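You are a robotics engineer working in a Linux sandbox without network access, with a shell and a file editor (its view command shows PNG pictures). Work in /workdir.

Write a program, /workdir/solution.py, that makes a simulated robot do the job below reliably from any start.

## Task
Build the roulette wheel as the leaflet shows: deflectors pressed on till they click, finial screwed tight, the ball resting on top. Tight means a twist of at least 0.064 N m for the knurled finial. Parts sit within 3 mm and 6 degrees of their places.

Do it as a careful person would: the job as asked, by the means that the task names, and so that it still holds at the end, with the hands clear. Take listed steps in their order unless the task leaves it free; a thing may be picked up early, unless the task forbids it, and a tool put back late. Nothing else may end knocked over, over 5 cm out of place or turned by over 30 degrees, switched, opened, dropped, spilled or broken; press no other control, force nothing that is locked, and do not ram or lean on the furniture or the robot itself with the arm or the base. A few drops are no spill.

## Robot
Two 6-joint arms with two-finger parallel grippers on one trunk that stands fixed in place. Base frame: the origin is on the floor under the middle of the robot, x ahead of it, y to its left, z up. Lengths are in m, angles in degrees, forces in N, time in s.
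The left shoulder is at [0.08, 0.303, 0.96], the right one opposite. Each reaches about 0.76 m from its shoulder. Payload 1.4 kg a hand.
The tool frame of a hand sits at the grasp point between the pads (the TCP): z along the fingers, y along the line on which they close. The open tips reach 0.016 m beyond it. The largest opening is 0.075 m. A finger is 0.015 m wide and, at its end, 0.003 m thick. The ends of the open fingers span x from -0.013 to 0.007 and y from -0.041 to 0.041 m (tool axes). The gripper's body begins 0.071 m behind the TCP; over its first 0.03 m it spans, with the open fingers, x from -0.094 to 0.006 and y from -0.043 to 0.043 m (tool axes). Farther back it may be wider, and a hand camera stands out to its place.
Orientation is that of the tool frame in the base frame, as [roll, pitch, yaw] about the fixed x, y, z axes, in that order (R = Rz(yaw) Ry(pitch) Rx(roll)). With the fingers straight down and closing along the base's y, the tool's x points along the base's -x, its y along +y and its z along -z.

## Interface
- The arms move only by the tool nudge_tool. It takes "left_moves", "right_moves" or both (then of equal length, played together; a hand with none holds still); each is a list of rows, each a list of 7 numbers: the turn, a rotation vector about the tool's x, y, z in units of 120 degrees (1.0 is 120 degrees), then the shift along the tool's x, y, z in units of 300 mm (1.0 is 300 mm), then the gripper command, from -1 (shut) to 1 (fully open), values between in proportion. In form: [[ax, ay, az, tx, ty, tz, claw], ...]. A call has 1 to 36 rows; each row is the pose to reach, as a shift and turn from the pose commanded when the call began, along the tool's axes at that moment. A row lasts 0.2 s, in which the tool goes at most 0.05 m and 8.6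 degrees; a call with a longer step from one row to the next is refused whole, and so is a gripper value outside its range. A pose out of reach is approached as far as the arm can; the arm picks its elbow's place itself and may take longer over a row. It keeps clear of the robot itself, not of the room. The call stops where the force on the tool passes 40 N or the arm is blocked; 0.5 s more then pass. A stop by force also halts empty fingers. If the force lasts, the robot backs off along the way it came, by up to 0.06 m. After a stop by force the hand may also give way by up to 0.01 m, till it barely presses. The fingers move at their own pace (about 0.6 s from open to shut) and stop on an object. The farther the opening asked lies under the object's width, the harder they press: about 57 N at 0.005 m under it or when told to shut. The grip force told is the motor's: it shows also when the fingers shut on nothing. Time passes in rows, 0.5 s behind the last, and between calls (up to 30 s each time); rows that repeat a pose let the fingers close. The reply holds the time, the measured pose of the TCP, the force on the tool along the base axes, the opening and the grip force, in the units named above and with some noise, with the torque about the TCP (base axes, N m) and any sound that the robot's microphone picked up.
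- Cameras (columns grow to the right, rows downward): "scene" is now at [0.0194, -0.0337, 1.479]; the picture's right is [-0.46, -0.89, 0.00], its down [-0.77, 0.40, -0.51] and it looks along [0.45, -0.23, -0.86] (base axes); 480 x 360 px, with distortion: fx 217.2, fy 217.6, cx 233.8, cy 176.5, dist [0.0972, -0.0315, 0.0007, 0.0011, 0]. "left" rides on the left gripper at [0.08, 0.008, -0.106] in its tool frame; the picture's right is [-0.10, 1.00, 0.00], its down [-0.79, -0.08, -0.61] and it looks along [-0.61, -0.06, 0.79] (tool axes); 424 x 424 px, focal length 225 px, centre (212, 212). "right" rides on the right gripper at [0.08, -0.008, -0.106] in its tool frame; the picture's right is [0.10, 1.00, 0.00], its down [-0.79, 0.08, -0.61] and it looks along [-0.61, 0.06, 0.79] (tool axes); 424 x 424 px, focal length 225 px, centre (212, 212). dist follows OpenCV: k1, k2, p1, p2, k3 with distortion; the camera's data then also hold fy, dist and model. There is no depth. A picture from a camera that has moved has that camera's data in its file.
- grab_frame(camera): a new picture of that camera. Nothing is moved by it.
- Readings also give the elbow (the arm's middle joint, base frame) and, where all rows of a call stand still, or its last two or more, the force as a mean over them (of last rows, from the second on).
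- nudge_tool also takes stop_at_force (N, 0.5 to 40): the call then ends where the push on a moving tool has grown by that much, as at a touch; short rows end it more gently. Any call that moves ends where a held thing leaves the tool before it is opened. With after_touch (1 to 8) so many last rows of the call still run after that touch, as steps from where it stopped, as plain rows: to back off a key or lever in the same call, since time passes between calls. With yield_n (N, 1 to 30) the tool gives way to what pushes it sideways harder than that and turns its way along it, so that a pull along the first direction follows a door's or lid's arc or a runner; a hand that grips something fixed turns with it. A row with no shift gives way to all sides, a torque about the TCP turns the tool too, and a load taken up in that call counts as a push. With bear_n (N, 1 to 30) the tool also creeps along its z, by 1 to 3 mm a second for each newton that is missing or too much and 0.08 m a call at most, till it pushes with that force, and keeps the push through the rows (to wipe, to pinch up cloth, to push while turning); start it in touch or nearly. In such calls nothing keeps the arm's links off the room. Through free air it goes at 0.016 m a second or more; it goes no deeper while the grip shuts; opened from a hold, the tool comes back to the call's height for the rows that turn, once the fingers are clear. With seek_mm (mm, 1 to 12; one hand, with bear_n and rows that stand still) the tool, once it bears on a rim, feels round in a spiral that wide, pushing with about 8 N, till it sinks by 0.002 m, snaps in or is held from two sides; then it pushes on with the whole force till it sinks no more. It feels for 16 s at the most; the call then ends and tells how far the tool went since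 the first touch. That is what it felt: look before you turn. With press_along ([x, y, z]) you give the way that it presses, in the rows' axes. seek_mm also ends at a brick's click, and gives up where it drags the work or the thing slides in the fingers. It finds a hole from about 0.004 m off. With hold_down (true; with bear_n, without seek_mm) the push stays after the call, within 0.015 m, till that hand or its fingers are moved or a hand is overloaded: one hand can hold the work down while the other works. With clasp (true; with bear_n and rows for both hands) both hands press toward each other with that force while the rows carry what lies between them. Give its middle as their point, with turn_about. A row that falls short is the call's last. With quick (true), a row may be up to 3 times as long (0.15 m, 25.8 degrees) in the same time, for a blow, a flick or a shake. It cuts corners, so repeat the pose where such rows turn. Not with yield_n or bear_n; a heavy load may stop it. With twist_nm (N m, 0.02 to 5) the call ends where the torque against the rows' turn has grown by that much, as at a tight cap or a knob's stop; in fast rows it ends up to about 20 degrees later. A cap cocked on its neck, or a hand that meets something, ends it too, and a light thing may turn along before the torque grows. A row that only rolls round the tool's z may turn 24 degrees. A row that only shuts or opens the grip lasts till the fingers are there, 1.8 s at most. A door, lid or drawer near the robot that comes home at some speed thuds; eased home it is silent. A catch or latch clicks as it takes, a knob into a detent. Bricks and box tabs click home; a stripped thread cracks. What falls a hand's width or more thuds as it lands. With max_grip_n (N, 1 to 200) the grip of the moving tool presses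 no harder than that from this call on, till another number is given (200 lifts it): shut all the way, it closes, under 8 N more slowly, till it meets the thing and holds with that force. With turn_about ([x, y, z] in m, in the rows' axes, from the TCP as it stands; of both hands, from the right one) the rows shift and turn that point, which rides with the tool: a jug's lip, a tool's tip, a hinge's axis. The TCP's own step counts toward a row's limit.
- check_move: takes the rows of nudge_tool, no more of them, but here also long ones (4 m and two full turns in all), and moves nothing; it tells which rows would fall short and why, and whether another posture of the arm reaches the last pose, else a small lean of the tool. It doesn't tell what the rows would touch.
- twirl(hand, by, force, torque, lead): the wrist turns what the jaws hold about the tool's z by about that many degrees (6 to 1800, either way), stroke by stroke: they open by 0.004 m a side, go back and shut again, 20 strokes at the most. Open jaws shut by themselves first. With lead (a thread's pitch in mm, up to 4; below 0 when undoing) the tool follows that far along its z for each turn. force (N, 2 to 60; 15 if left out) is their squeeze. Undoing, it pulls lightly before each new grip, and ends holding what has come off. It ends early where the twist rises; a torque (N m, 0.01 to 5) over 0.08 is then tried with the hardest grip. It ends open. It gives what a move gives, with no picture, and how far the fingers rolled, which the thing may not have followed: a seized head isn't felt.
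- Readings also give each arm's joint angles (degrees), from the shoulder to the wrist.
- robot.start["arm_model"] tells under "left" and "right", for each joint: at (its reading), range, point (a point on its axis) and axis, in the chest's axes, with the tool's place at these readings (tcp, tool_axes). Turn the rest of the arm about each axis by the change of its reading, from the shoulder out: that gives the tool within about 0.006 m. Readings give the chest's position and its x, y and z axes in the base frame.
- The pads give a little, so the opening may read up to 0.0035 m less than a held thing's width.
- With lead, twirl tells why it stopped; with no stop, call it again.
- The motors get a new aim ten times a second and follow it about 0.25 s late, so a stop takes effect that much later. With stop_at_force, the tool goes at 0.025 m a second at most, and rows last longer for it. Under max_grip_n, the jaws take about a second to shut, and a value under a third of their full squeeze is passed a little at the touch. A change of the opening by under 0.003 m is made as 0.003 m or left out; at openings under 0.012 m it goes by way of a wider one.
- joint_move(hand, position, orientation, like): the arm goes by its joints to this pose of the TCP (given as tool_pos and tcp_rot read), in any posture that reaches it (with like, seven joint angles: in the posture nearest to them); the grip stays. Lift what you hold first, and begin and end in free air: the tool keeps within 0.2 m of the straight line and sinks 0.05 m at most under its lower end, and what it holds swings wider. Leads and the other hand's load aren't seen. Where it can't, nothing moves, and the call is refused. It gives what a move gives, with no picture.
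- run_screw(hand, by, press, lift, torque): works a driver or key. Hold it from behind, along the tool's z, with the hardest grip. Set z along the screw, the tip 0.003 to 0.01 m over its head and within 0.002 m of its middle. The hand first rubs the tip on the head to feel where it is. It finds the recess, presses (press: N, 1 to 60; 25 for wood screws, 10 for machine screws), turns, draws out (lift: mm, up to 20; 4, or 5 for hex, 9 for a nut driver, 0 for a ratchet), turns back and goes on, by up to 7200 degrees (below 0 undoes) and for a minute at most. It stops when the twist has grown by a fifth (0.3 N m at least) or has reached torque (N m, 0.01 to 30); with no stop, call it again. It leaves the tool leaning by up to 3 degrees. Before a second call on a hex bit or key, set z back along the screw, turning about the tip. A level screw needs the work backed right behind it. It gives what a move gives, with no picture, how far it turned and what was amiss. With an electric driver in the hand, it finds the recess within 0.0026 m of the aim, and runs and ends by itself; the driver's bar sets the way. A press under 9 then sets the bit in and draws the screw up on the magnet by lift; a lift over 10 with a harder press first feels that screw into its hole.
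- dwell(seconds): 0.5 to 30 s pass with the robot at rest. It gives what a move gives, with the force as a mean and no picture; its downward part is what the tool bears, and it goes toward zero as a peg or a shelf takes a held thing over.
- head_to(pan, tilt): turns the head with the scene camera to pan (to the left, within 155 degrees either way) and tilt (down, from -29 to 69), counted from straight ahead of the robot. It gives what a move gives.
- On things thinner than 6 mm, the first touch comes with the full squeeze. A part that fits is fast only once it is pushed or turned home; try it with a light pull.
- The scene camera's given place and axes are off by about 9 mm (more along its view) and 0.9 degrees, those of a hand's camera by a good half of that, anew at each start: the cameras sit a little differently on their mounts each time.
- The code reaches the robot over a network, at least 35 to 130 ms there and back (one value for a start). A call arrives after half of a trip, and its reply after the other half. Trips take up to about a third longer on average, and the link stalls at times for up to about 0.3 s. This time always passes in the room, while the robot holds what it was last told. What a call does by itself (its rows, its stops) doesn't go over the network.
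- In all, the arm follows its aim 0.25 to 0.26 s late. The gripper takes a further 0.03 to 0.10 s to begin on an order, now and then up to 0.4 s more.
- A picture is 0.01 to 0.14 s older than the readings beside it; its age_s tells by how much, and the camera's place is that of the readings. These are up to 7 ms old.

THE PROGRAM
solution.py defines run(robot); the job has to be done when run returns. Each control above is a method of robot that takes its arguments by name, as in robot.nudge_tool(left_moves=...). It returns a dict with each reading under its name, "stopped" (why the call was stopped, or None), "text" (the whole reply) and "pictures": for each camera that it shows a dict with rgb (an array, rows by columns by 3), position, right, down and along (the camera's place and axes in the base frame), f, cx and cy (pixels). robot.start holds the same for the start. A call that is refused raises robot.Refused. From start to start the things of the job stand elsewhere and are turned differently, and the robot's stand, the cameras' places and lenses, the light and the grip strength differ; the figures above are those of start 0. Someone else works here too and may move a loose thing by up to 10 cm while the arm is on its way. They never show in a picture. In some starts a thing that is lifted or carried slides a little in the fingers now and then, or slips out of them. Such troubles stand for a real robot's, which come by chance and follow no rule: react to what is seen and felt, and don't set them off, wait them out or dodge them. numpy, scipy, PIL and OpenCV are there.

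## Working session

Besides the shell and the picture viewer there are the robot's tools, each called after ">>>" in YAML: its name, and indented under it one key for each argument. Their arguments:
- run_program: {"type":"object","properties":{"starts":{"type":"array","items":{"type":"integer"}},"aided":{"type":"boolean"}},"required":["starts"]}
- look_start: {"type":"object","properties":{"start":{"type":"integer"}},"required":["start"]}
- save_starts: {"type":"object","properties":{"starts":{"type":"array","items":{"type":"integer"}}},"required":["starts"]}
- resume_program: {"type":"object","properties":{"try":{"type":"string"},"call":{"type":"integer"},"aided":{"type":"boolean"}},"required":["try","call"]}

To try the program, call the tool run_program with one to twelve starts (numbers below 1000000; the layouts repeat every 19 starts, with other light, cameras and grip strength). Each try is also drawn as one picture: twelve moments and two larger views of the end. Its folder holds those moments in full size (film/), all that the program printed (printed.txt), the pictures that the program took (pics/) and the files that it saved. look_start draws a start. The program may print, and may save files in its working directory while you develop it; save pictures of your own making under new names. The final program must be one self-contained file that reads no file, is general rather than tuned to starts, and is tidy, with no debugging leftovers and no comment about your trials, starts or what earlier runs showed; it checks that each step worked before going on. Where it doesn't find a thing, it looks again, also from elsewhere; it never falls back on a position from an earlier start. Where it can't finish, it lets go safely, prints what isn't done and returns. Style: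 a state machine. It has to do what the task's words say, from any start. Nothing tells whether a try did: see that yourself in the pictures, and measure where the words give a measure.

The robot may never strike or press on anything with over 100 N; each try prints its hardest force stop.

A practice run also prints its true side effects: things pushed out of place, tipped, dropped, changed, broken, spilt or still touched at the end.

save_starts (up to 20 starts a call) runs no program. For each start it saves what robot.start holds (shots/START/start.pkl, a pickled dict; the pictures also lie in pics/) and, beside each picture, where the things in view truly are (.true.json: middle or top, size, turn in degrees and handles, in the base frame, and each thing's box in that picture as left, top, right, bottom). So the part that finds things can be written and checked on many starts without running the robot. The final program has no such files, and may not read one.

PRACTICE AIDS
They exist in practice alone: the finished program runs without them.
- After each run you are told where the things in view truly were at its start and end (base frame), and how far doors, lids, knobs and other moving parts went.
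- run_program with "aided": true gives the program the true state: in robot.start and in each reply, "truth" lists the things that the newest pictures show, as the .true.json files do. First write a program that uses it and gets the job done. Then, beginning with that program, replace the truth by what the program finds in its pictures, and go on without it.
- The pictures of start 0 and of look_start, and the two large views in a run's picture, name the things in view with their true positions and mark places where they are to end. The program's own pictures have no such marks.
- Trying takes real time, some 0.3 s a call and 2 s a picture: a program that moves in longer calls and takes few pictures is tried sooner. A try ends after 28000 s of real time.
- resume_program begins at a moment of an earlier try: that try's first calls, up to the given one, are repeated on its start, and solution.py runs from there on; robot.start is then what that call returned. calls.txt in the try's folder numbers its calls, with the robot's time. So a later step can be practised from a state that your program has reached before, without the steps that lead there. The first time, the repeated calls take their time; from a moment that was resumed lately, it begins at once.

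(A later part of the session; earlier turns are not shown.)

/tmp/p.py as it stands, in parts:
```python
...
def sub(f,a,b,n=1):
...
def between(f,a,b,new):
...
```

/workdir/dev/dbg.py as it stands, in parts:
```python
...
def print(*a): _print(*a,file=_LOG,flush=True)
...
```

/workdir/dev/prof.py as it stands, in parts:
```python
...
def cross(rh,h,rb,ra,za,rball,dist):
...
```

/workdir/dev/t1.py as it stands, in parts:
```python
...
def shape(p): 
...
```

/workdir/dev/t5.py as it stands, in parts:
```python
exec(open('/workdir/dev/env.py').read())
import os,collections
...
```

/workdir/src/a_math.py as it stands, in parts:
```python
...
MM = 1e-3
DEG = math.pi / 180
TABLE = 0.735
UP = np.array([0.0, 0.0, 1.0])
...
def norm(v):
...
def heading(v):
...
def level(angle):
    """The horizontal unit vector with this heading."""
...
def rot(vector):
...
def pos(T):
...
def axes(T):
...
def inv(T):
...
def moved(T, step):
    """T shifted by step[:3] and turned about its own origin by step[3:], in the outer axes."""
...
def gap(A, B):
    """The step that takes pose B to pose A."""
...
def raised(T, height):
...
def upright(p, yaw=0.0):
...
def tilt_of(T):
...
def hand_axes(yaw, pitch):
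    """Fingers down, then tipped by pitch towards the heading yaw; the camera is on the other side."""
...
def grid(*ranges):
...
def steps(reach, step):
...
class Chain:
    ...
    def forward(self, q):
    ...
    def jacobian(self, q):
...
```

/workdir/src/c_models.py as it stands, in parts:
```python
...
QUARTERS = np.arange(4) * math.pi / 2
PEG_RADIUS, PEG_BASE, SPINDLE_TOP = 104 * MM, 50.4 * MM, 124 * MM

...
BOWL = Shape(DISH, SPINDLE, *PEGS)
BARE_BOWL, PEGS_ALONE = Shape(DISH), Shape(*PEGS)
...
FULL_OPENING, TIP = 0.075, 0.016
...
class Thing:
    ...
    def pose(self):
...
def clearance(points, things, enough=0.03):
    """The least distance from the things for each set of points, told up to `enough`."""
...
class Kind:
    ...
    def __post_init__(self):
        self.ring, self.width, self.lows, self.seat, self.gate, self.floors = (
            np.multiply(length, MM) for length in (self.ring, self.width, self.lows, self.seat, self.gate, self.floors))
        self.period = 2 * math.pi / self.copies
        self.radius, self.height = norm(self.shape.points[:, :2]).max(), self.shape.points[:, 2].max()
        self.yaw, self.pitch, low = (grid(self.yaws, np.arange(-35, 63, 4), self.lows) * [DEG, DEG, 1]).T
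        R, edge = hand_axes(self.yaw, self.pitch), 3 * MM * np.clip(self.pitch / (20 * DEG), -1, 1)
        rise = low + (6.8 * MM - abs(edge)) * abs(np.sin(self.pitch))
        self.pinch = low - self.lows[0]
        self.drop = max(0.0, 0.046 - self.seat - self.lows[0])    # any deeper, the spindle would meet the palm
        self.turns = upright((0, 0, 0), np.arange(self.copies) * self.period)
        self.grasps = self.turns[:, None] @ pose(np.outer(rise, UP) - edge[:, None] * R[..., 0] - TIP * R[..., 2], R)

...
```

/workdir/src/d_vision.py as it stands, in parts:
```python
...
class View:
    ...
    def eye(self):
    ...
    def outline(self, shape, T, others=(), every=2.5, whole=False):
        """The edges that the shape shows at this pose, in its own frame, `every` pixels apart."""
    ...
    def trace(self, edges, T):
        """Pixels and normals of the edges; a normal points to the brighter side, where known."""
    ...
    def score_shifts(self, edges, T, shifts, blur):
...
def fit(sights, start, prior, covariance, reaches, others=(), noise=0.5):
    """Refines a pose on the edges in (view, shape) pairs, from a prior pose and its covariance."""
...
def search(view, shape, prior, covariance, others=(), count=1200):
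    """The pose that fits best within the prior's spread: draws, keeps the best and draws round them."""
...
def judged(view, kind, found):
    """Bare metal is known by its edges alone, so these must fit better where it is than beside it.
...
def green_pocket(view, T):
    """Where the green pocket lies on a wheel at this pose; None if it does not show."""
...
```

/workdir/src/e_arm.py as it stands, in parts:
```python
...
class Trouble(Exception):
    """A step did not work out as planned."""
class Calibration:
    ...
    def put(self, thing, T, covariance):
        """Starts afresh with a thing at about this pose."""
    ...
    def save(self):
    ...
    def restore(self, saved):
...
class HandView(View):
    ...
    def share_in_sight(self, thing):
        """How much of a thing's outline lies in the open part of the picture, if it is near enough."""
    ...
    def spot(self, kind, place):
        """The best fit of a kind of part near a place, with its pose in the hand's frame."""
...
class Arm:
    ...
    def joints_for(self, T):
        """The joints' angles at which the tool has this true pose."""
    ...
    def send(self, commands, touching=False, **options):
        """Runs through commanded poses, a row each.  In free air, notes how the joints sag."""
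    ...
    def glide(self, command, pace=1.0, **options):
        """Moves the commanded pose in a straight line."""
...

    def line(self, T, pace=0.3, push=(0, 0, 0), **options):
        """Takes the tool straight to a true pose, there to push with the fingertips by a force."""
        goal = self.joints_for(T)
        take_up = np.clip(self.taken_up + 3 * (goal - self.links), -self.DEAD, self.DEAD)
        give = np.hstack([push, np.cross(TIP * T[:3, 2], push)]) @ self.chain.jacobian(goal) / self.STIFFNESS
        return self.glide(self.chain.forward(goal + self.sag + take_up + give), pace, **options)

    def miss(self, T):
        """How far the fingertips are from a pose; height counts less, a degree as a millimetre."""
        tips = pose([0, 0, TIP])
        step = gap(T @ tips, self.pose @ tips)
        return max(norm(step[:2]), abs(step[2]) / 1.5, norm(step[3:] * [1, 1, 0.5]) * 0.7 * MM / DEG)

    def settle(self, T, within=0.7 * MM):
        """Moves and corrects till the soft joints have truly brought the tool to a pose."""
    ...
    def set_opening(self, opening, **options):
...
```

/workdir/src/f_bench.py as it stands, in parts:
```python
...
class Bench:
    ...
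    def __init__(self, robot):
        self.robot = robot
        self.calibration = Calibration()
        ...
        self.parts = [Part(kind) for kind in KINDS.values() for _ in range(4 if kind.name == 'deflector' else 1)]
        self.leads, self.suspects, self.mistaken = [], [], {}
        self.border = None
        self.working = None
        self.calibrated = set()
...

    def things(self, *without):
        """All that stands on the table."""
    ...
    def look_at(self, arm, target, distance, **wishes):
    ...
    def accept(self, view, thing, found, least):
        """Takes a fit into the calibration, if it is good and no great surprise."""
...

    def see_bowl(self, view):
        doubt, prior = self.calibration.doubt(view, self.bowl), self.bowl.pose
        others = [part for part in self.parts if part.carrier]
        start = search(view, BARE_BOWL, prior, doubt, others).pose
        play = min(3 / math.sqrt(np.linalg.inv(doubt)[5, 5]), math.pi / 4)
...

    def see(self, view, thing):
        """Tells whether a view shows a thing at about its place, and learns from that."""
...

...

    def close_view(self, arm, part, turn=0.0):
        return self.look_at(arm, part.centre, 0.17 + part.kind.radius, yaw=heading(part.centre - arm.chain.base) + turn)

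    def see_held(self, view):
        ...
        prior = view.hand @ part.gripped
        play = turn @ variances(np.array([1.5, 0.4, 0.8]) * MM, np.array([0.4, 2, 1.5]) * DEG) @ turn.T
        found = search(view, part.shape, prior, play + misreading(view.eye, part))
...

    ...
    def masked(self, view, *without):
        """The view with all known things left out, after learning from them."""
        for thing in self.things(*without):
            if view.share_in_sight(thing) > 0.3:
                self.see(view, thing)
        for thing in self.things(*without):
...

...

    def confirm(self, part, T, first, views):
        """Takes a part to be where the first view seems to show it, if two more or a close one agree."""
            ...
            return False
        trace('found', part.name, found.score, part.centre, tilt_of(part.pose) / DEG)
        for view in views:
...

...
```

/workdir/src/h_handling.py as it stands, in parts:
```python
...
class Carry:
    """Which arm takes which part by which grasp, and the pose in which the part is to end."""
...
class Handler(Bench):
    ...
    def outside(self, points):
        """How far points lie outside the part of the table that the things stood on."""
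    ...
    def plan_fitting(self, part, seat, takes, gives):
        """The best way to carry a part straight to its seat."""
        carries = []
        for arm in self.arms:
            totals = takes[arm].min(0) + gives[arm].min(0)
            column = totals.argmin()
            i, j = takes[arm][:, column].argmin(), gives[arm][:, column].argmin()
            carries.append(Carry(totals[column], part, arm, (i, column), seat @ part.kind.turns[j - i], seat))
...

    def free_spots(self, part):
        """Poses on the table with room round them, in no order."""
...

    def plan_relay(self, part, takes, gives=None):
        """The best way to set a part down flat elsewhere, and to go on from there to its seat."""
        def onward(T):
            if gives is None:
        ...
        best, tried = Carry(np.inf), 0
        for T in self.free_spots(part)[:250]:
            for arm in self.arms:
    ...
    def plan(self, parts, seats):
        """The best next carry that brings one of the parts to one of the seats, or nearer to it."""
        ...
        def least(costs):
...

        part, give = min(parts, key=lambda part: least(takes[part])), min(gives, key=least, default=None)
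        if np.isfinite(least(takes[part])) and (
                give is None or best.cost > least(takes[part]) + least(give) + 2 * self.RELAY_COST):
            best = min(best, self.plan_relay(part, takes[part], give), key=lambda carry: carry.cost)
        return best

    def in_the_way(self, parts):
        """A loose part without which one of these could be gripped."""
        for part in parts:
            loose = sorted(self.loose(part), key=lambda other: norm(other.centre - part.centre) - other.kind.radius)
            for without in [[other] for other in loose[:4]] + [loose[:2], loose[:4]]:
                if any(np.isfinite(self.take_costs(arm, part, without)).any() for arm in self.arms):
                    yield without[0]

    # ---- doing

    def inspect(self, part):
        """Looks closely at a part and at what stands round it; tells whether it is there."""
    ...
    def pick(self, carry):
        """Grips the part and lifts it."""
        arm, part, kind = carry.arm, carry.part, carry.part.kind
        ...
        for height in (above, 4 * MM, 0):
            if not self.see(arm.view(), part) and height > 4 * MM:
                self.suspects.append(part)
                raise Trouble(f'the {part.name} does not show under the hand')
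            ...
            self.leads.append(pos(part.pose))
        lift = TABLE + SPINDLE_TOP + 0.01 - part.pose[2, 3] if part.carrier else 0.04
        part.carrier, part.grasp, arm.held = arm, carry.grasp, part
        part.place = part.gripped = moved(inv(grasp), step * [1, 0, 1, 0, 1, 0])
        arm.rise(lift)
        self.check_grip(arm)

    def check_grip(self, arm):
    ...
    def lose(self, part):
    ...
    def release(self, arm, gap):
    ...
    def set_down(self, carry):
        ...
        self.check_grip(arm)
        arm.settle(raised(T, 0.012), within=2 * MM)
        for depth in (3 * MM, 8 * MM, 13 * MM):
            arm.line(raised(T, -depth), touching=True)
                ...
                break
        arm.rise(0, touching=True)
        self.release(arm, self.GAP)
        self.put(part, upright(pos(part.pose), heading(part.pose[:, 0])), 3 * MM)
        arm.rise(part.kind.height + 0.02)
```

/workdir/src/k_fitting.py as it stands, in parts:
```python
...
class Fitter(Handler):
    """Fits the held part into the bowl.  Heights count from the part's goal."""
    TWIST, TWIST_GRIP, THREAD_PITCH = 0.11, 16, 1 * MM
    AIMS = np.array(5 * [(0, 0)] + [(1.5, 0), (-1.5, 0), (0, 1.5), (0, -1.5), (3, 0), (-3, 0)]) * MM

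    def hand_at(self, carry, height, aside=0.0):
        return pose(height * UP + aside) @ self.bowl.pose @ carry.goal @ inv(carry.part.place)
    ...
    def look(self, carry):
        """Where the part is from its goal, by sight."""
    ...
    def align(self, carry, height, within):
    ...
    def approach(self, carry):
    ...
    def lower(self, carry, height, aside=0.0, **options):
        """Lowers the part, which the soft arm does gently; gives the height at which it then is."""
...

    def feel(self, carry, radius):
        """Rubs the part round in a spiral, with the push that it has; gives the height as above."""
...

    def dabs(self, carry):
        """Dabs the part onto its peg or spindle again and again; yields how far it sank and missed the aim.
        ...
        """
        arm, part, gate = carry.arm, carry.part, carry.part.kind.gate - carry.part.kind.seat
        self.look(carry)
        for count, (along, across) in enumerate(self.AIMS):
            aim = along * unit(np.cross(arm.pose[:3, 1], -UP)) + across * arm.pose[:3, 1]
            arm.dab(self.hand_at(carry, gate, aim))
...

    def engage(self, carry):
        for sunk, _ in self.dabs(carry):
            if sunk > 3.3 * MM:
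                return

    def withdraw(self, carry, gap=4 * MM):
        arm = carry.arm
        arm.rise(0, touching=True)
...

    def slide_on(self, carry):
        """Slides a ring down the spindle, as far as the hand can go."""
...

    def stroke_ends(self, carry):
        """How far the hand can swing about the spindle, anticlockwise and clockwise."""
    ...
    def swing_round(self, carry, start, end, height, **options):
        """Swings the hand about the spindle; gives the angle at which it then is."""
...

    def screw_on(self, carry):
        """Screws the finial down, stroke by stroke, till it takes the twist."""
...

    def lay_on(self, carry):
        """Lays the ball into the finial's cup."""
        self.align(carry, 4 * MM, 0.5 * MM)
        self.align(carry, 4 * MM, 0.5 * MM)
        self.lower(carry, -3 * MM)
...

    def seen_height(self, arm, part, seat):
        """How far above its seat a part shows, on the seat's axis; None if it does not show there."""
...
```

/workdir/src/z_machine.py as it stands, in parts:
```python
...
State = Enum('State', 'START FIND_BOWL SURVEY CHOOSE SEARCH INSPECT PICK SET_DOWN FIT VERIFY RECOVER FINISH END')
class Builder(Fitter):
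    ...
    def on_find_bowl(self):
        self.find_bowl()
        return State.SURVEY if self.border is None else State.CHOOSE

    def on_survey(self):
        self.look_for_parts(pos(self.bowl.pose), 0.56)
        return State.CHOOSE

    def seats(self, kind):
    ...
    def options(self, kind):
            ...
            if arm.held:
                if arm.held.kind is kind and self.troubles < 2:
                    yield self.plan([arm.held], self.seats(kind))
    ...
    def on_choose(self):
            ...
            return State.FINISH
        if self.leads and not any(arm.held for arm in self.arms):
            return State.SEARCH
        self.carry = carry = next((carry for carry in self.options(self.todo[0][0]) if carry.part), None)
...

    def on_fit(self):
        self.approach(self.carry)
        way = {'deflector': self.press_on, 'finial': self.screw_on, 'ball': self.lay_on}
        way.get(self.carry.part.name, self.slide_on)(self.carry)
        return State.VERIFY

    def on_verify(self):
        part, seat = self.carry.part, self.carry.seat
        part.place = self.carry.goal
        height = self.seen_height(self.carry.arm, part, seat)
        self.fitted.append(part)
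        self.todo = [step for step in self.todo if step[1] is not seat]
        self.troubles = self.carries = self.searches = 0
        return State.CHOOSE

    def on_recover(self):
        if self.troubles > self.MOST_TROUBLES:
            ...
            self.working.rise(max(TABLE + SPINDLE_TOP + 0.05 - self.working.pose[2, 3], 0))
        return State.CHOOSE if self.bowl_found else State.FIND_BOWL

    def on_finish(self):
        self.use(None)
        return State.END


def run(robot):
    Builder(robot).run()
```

View /workdir/pics/z.png

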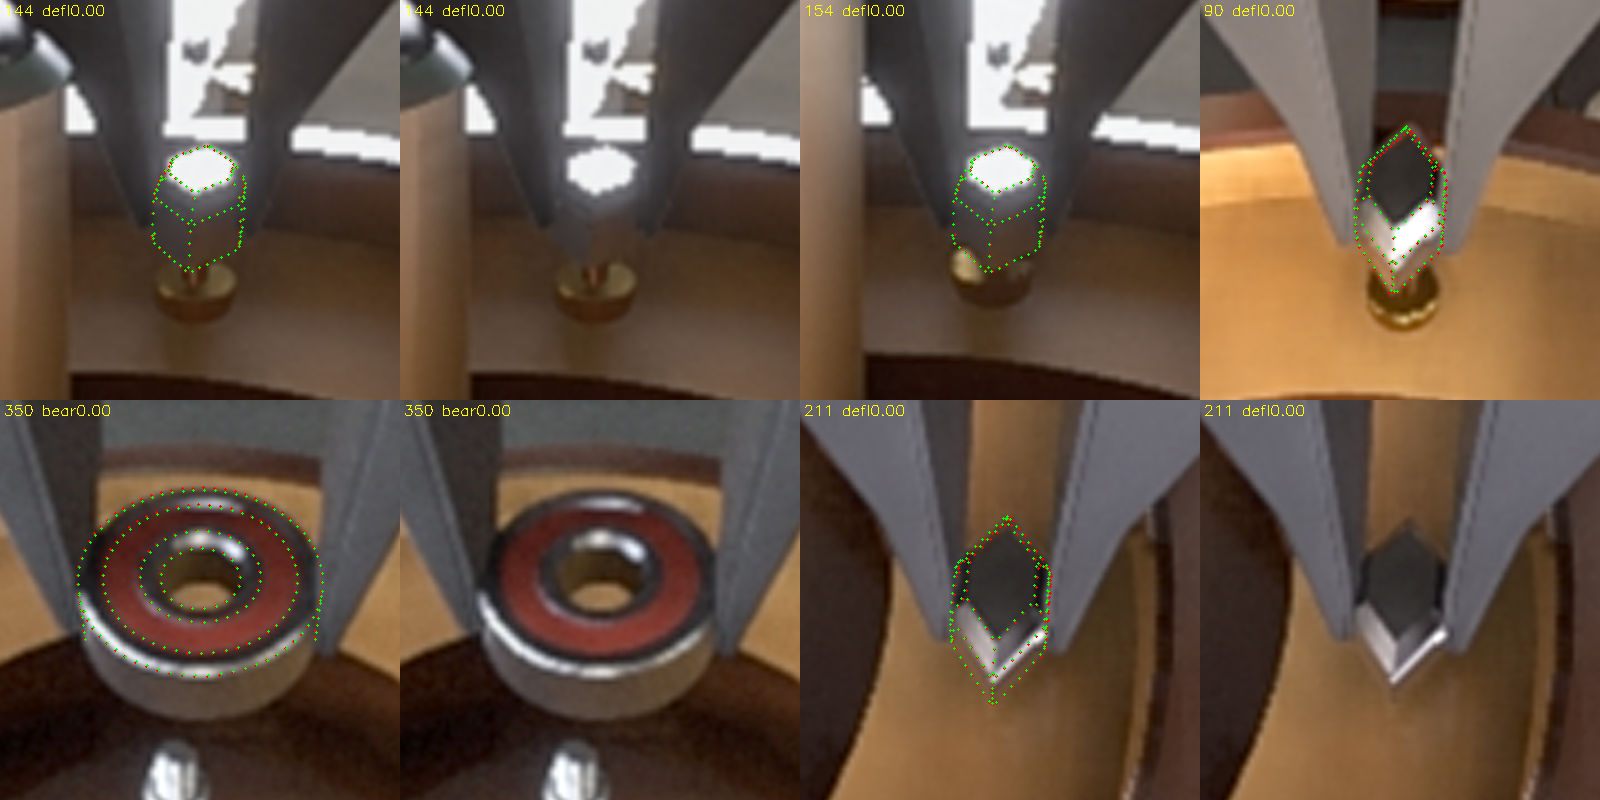

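```bash
cd /workdir; python3 - <<'E'
import sys; sys.path.insert(0,'/workdir/dev')
from p import *
# ---------------- models
between('src/c_models.py',"        self.yaw, self.pitch, low = (grid(","        self.pinch = low",'''        pitches = [*range(-35, 63, 4)] + [-90, -70, -50, 75, 90, 105, 120] * (90 in self.leans)
        self.yaw, self.pitch, low = (grid(self.yaws, pitches, self.lows) * [DEG, DEG, 1]).T
        self.sideways = abs(self.pitch - 13 * DEG) > 50 * DEG    # only for a part that lies on its side
        R, edge = hand_axes(self.yaw, self.pitch), 3 * MM * np.clip(self.pitch / (20 * DEG), -1, 1) * ~self.sideways
        rise = np.where(self.sideways, self.height / 2, low + (6.8 * MM - abs(edge)) * abs(np.sin(self.pitch)))
        tips = np.outer(rise, UP) - edge[:, None] * R[..., 0] + 6 * MM * self.sideways[:, None] * R[..., 2]
''')
sub('src/c_models.py',"pose(np.outer(rise, UP) - edge[:, None] * R[..., 0] - TIP * R[..., 2], R)","pose(tips - TIP * R[..., 2], R)")
# ---------------- bench
between('src/f_bench.py',"    def see_bowl(self, view):","        start = search(view, BARE_BOWL",'''    def see_bowl(self, view):
        doubt, prior = self.calibration.doubt(view, self.bowl), self.bowl.pose
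        others = [part for part in self.parts if part.carrier]
''')
between('src/f_bench.py',"    def see(self, view, thing):","    def close_view",'''    def see(self, view, thing, slack=0.0):
        """Tells whether a view shows a thing at about its place, and learns from that."""
        if self.bowl in (thing, thing.carrier):
            return self.see_bowl(view)
        found = search(view, thing.shape, thing.pose, self.calibration.doubt(view, thing), self.things(thing))
        if thing is self.leaflet:
            return self.accept(view, thing, found, 0.7)
        seen = self.accept(view, thing, judged(view, thing.kind, found), thing.kind.least - slack)
        if seen and thing.name == 'wheel':
            thing.place = thing.place @ upright((0, 0, 0), green_pocket(view, thing.pose) or 0.0)
        return seen

    def check_bowl(self, view):
        """The bowl must show at its place, unless the wheel in the hand hides most of it."""
        held = [view.arm.held] if view.arm.held else []
        if not self.see_bowl(view) and len(view.outline(BOWL, self.bowl.pose, held)) > 80:
            self.bowl_found = False
            raise Trouble('the bowl is not where it was')

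''')
sub('src/f_bench.py',"np.array([1.5, 0.4, 0.8]) * MM, np.array([0.4, 2, 1.5]) * DEG","np.array([1.5, 0.4, 1.0]) * MM, np.array([0.4, 0.5, 1.5]) * DEG")
sub('src/f_bench.py',"            if view.share_in_sight(thing) > 0.3:\n","            if not thing.carrier and view.share_in_sight(thing) > 0.3:\n")
between('src/f_bench.py',"    def confirm(self","        trace('found'",'''    def sighted(self, view, part, T):
        """Starts afresh with a part that a view seems to show at this pose."""
        self.put(part, T, 0.03)
        found = fit([(view, part.shape)], T, part.pose, self.calibration.doubt(view, part), (1.5, 1.5))
        self.accept(view, part, found, 0)

    def confirm(self, part, T, first, views):
        """Takes a part to be where the first view seems to show it, if two more or a close one agree."""
        self.put(part, T, 0.03)
        saved = self.calibration.save()
        self.sighted(first, part, T)
        others = [view for view in views if view is not first and view.share_in_sight(part) > 0.6]
        votes = [self.see(view, part) for view in sorted(others, key=lambda view: norm(view.eye - part.centre))[:3]]
        trace('try', part.name, part.centre, tilt_of(part.pose) / DEG, votes)
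        confirmed = votes.count(True) > 1 and not part.askew
        if not confirmed:
            try:
                view = self.masked(self.close_view(first.arm, part), part)
                found = view.spot(part.kind, part.centre * [1, 1, 0] + TABLE * UP)
                trace('close', found.score)
                if found.score > part.kind.least:
                    self.sighted(view, part, view.hand @ found.pose)
                confirmed = found.score > part.kind.least or self.see(view, part)
            except Trouble as trouble:
                print(f'No close look at a possible {part.name}: {trouble}')
        if not confirmed:
            self.calibration.restore(saved)
            part.place = None
            return False
''')
sub('src/f_bench.py',"trace('found', part.name, found.score, ","trace('found', part.name, ")
sub('src/f_bench.py',"        self.leads, self.suspects, self.mistaken = [], [], {}\n","        self.leads, self.suspects, self.mistaken, self.bad_spots = [], [], {}, []\n")
# ---------------- handling
sub('src/h_handling.py','''        carries = []
        for arm in self.arms:
''','''        carries = []
        if part.carrier is self.bowl:
            takes = gives = {arm: takes[arm] + gives[arm] for arm in self.arms}
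        for arm in self.arms:
''')
between('src/h_handling.py',"    def free_spots(self","        def onward(T):",'''    def free_spots(self, part, away):
        """Poses on the table with room round them, at least so far away from the part, in no order."""
        centre = pos(self.bowl.pose)
        spots = self.random.permutation(grid(centre[0] + steps(0.6, 0.015), centre[1] + steps(0.6, 0.015), [TABLE]))
        spots = spots[(self.outside(spots) < 0.01 - part.kind.radius) & (norm(spots - part.centre) > away)]
        for bad in self.bad_spots:
            spots = spots[norm(spots - bad) > 0.06]
        discs = spots[:, None] + 5 * MM * UP + (part.kind.radius + 8 * MM) * np.vstack(
            [size * level(np.arange(16) * math.pi / 8) for size in (0, 0.35, 0.7, 1)])
        spots = spots[clearance(discs, self.things(part)) > 0.012]
        return upright(spots, self.random.uniform(0, 2 * math.pi, len(spots)))

    def plan_relay(self, part, takes, gives=None, rest=np.eye(4)):
        """The best way to set a part down elsewhere, flat or as `rest` tells, and to go on from there."""
''')
sub('src/h_handling.py',"for T in self.free_spots(part)[:250]:","for T in self.free_spots(part, 0.04 + part.kind.radius * (gives is None))[:250] @ rest:")
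between('src/h_handling.py',"        part, give = min(parts","    def in_the_way",'''        part, give = min(parts, key=lambda part: least(takes[part])), min(gives, key=least, default=None)
        if not np.isfinite(least(takes[part])) or part.carrier is self.bowl or (part.name == 'ball' and best.part):
            return best
        if give is None or best.cost > least(takes[part]) + least(give) + 2 * self.RELAY_COST:
            best = min(best, self.plan_relay(part, takes[part], give), key=lambda carry: carry.cost)
        return best if best.part else self.plan_turn(part, takes[part])

    def plan_turn(self, part, takes):
        """Lays a part that is on its side so that it can be stood up from there."""
        kind = part.kind
        if not kind.sideways.any() or (tilt_of(part.pose) < 60 * DEG and not part.carrier):
            return Carry(np.inf)
        standing_up = np.where(kind.sideways | (kind.pitch > 55 * DEG), np.inf, np.zeros(kind.grasps.shape[:2]))
        lying = pose([-kind.height / 2, 0, kind.radius], rot([0, math.pi / 2, 0]))
        return self.plan_relay(part, takes, dict.fromkeys(self.arms, standing_up), lying)

''')
sub('src/h_handling.py',"if not self.see(arm.view(), part) and height > 4 * MM:","if not self.see(arm.view(), part, 0.1) and height > 4 * MM:")
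sub('src/h_handling.py',"        self.see(arm.view(), part)\n        arm.set_opening(0, max_grip_n=200)","        self.see(arm.view(), part, 0.1)\n        arm.set_opening(0, max_grip_n=200)")
sub('src/h_handling.py',"        lift = TABLE + SPINDLE_TOP + 0.01 - part.pose[2, 3] if part.carrier else 0.04\n","        threaded = part.carrier is self.bowl\n")
sub('src/h_handling.py',"        arm.rise(lift)\n        self.check_grip(arm)\n","        if not threaded:\n            arm.rise(0.04)\n            self.check_grip(arm)\n")
sub('src/h_handling.py','''"""Grips the part and lifts it."""''','''"""Grips the part and lifts it, unless it is on its spindle already."""''')
sub('src/h_handling.py',"        arm.settle(raised(T, 0.012), within=2 * MM)\n","        self.bad_spots.append(pos(carry.goal))\n        arm.settle(raised(T, 0.012), within=2 * MM)\n")
sub('src/h_handling.py',"""        arm.rise(0, touching=True)
        self.release(arm, self.GAP)
        self.put(part, upright(pos(part.pose), heading(part.pose[:, 0])), 3 * MM)
""","""        if arm.pose[2, 3] > T[2, 3] + 7 * MM:
            raise Trouble(f'the {part.name} did not get down to the table')
        self.bad_spots.pop()
        arm.rise(0, touching=True)
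        self.release(arm, self.GAP)
        self.put(part, pose([*pos(part.pose)[:2], carry.goal[2, 3]], axes(carry.goal)), 3 * MM)
""")
# ---------------- fitting
f='src/k_fitting.py'
sub(f,"(3, 0), (-3, 0)]) * MM\n","(3, 0), (-3, 0)]) * MM\n    LEANS = np.array([(0, 0), (0, 0), (0, -2), (0, 2), (2, 0), (-2, 0), (0, -4), (0, 4), (0, 0)]) * DEG\n")
between(f,"    def feel(self","    def dabs(self",'''    def wriggle(self, carry, height):
        """Lowers the part slowly, in small circles, so that it finds its way over an edge."""
        arm, u = carry.arm, np.arange(1, 31) / 30
        circles = 2 * MM * np.minimum(u / 0.2, (1 - u) / 0.15).clip(0, 1)[:, None] * level(u * 8 * math.pi)
        step = gap(arm.command_for(self.hand_at(carry, height)), arm.command)
        path = moved(arm.command, np.outer(u, step))
        arm.send(pose(pos(path) + circles, axes(path)), touching=True)
        trace('wriggle', height / MM, self.offset(carry) / MM, arm.force)
        return self.offset(carry)[2]

''')
sub(f,"""part.kind.gate - carry.part.kind.seat
        self.look(carry)
""","""part.kind.gate - carry.part.kind.seat
        self.approach(carry)
        self.look(carry)
""")
sub(f,"""    def engage(self, carry):
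        for sunk, _ in self.dabs(carry):
""","""    def engage(self, carry):
        \"\"\"Gets the part onto the spindle, unless it was gripped there.\"\"\"
        kind, offset = carry.part.kind, self.offset(carry)
        if norm(offset[:2]) < 5 * MM and offset[2] < kind.gate - kind.seat:
            return
        for sunk, _ in self.dabs(carry):
""")
between(f,"    def slide_on(self","    def stroke_ends",'''    def slide_down(self, carry):
        """Takes a ring over the spindle's shoulder and on as far as the hand can go; tells whether it got there."""
        kind = carry.part.kind
        shoulder, end = SHOULDER - kind.seat, kind.drop - 4 * MM
        height = self.offset(carry)[2]
        if height > shoulder - 3 * MM:
            self.align(carry, shoulder + 5 * MM, 0.5 * MM)
            height = self.wriggle(carry, shoulder - 7 * MM)
            if height > shoulder - 3 * MM:
                return False
        while height > kind.drop + 2 * MM:
            before, target = height, max(height - 0.012, end)
            height = self.lower(carry, target)
            if height > max(target + 5 * MM, kind.drop + 2 * MM):
                height = self.wriggle(carry, max(height - 8 * MM, end))
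                if height > before - 3 * MM:
                    return height < kind.drop + 2 * MM
        return True

    def slide_on(self, carry):
        """Slides a ring down the spindle.  One that sticks may lean in the fingers, so other leans are tried."""
        part = carry.part
        self.engage(carry)
        for change in np.diff(self.LEANS, axis=0):
            part.place, part.gripped = (moved(T, [0, 0, 0, *change, 0]) for T in (part.place, part.gripped))
            if self.slide_down(carry):
                return self.withdraw(carry)
            self.lower(carry, self.offset(carry)[2] + 5 * MM)
        raise Trouble(f'the {part.name} sticks on the spindle')

''')
between(f,"    def screw_on(self","    def lay_on",'''    def tighten(self, carry):
        """Turns the finial stroke by stroke, till it takes the twist twice running."""
        arm, (back, forth) = carry.arm, self.stroke_ends(carry)
        trace('ends', back / DEG, forth / DEG)
        angle, height, stops = 0.0, min(self.offset(carry)[2], self.THREAD), 0
        for _ in range(self.MOST_STROKES):
            reached = self.swing_round(carry, angle, forth, height - 3 * MM, touching=True, twist_nm=self.TWIST)
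            height = max(height - self.THREAD_PITCH * (angle - reached) / (2 * math.pi), 0)
            stops = stops + 1 if arm.reply['stopped'] else 0
            trace('stroke', angle / DEG, reached / DEG, height / MM, self.offset(carry) / MM, arm.force, arm.reply[arm.side + '_ft_torque'], bool(arm.reply['stopped']))
            if stops > 1 and angle - reached < 20 * DEG:
                return
            arm.set_opening(carry.part.kind.width + 9 * MM)
            angle = self.swing_round(carry, reached, back, height)
            arm.settle(self.bowl.pose @ upright((0, 0, 0), angle) @ inv(self.bowl.pose) @ self.hand_at(carry, height),
                       1.2 * MM)
            arm.set_opening(0, max_grip_n=self.TWIST_GRIP)
            if arm.opening < carry.part.kind.width - 6 * MM:
                break
        raise Trouble('the finial did not get tight')

    def screw_on(self, carry):
        """Once it has been turned, the finial holds on to the bowl, so it is always let go before the hand lifts."""
        self.engage(carry)
        try:
            self.tighten(carry)
        finally:
            self.withdraw(carry)

''')
sub(f,"    TWIST, TWIST_GRIP, THREAD_PITCH = 0.11, 16, 1 * MM\n","    TWIST, TWIST_GRIP, THREAD, THREAD_PITCH, MOST_STROKES = 0.11, 16, 6 * MM, 1 * MM, 50\n")
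sub(f,'''finial's cup."""
''','''finial's cup."""
        self.approach(carry)
''')
between(f,"    def seen_height(self",None,'''    def seen_height(self, view, part, goal):
        """How far above its goal a view shows a part, on the goal's axis, and how well."""
        self.check_bowl(view)
        shifts, best = grid(steps(MM, 0.5 * MM), steps(MM, 0.5 * MM), steps(4 * MM, 0.5 * MM)), (0.0, 0.0)
        for height in np.arange(0, part.kind.gate - part.kind.seat + 8 * MM, 8 * MM):
            T = raised(self.bowl.pose @ goal, height)
            edges = view.outline(part.shape, T, self.things(part))
            scores = view.score_shifts(edges, T, shifts, 0.7) * min(len(edges) / 25, 1)
            best = max(best, (scores.max(), height + shifts[scores.argmax(), 2]))
        trace('height', part.name, best[0], best[1] / MM)
        return best[::-1]

    def is_home(self, carry):
        """Looks whether a fitted part sits at its seat; if not, notes where it is."""
        arm, part = carry.arm, carry.part
        for turn in (None, 40 * DEG, -40 * DEG):
            target = pos(self.bowl.pose @ carry.seat)
            view = arm.view() if turn is None else self.look_at(
                arm, target, 0.15 + SPINDLE_TOP - part.kind.seat, yaw=heading(target - arm.chain.base) + turn)
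            height, score = self.seen_height(view, part, carry.goal)
            shows = score > (0.7 if part.name == 'ball' else 0.35)
            if shows and height < (4.2 * MM if part.name == 'deflector' else 2.2 * MM):
                part.place = carry.goal
                return True
        part.place, part.inspected = raised(carry.goal, height), True
        if not shows:
            self.lose(part)
        return False
''')
sub('src/c_models.py',"PEG_RADIUS, PEG_BASE, SPINDLE_TOP = 104 * MM, 50.4 * MM, 124 * MM","PEG_RADIUS, PEG_BASE, SHOULDER, SPINDLE_TOP = 104 * MM, 50.4 * MM, 113 * MM, 124 * MM")
between('src/e_arm.py',"    def line(self","    def miss(self",'''    def command_for(self, T, push=(0, 0, 0)):
        """The command that takes the tool to a true pose, there to push with the fingertips by a force."""
        goal = self.joints_for(T)
        take_up = np.clip(self.taken_up + 3 * (goal - self.links), -self.DEAD, self.DEAD)
        give = np.hstack([push, np.cross(TIP * T[:3, 2], push)]) @ self.chain.jacobian(goal) / self.STIFFNESS
        return self.chain.forward(goal + self.sag + take_up + give)

    def line(self, T, push=(0, 0, 0), **options):
        return self.glide(self.command_for(T, push), 0.3, **options)

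''')
# ---------------- machine
f='src/z_machine.py'
between(f,"    def on_fit(self","    def on_recover",'''    def on_fit(self):
        way = {'deflector': self.press_on, 'finial': self.screw_on, 'ball': self.lay_on}
        way.get(self.carry.part.name, self.slide_on)(self.carry)
        return State.VERIFY

    def on_verify(self):
        if not self.is_home(self.carry):
            raise Trouble(f'the {self.carry.part.name} is not at its seat')
        self.fitted.append(self.carry.part)
        self.todo = [step for step in self.todo if step[1] is not self.carry.seat]
        self.troubles = self.carries = self.searches = 0
        return State.CHOOSE

''')
sub(f,"        return State.CHOOSE if self.bowl_found else State.FIND_BOWL\n","        return State.CHOOSE\n")
sub(f,"""        if self.leads and not any(arm.held for arm in self.arms):
""","""        holding = any(arm.held for arm in self.arms)
        if not self.bowl_found and not (holding and self.troubles > 1):
            return State.FIND_BOWL
        if self.border is None:
            return State.SURVEY
        if self.leads and not holding:
""")
sub(f,"        return State.SURVEY if self.border is None else State.CHOOSE\n","        return State.CHOOSE\n")
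sub(f,"""    def on_finish(self):
""","""    def on_finish(self):
        for arm in self.arms:
            carry = arm.held and self.plan([arm.held], [])
            if carry and carry.part:
                self.set_down(carry)
""")
sub(f,"arm.held.kind is kind and self.troubles < 2:","arm.held.kind is kind and self.bowl_found and self.troubles < (6 if kind.name == 'ball' else 2):")
E
grep -n "\.line(\|\.rise(" src/*.py | cut -c1-150; ./mk.sh dbg
```

```text
src/e_arm.py:250:            self.line(T)
src/e_arm.py:258:        self.line(raised(self.pose, height), **options)
src/h_handling.py:217:            arm.rise(0.04)
src/h_handling.py:244:            arm.line(raised(T, -depth), touching=True)
src/h_handling.py:251:        arm.rise(0, touching=True)
src/h_handling.py:254:        arm.rise(part.kind.height + 0.02)
src/k_fitting.py:37:        carry.arm.line(self.hand_at(carry, height, aside), touching=True, **options)
src/k_fitting.py:84:        arm.rise(0, touching=True)
src/k_fitting.py:86:        arm.rise(max(SPINDLE_TOP + TABLE + TIP + 0.015 - arm.pose[2, 3], 0.035))
src/z_machine.py:138:            self.working.rise(max(TABLE + SPINDLE_TOP + 0.05 - self.working.pose[2, 3], 0))
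2183 solution.py
```

```bash
cd /workdir && ls src dev runs | head -120 && wc -l src/*.py && cat mk.sh
```

```text
dev:
aid.py
ba.py
bak
bowl_fit.pkl
bowlba.py
close.pkl
cq.py
data.py
dbg.py
det.py
det.sh
ds.py
e1.py
e2.py
e3.py
e4.py
e5.py
e6.py
edges.py
eng.py
env.py
errfit.py
g.sh
grip_fit.pkl
grip_obs.pkl
gripba.py
gripba2.py
kin.py
lg.sh
lib0.py
mkset.py
mv.py
only_defl.py
only_survey.py
ov.py
p.py
prof.py
rec.py
replay.py
rp.py
sets
sight.pkl
slam.py
sm.py
sv.py
t1.py
t10.py
t11.py
t12.py
t13.py
t2.py
t20.py
t21.py
t22.py
t23.py
t24.py
t25.py
t26.py
t27.py
t28.py
t29.py
t3.py
t30.py
t31.py
t32.py
t33.py
t34.py
t35.py
t4.py
t5.py
t6.py
t7.py
t8.py
t9.py
t_kin.py
tr.py
x1.py
x10.py
x2.py
x3.py
x4.py
x5.py
x6.py
x7.py
x8.py
x9.py
zoom.py

runs:
002_start1
003_start0
004_start0
005_start3
006_start0
007_start1
008_start0
008_start2
008_start5
008_start8
009_start4
010_start0
011_start0
011_start12
011_start2
011_start8
012_start4
013_start10
013_start11
013_start13
013_start14
013_start15
013_start16
013_start17
013_start18
013_start4
013_start6
013_start7
013_start9
014_start4
   201 src/a_math.py
     4 src/a_trace.py
   154 src/b_shapes.py
   203 src/c_models.py
   339 src/d_vision.py
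   284 src/e_arm.py
   331 src/f_bench.py
   254 src/h_handling.py
   212 src/k_fitting.py
   151 src/z_machine.py
  2133 total
#!/bin/bash
# usage: mk.sh [dev files...]   builds solution.py
cd /workdir
cat src/[a-z]_*.py > solution.py
for f in "$@"; do cat dev/$f.py >> solution.py; done
python3 -m py_compile solution.py && wc -l solution.py
```

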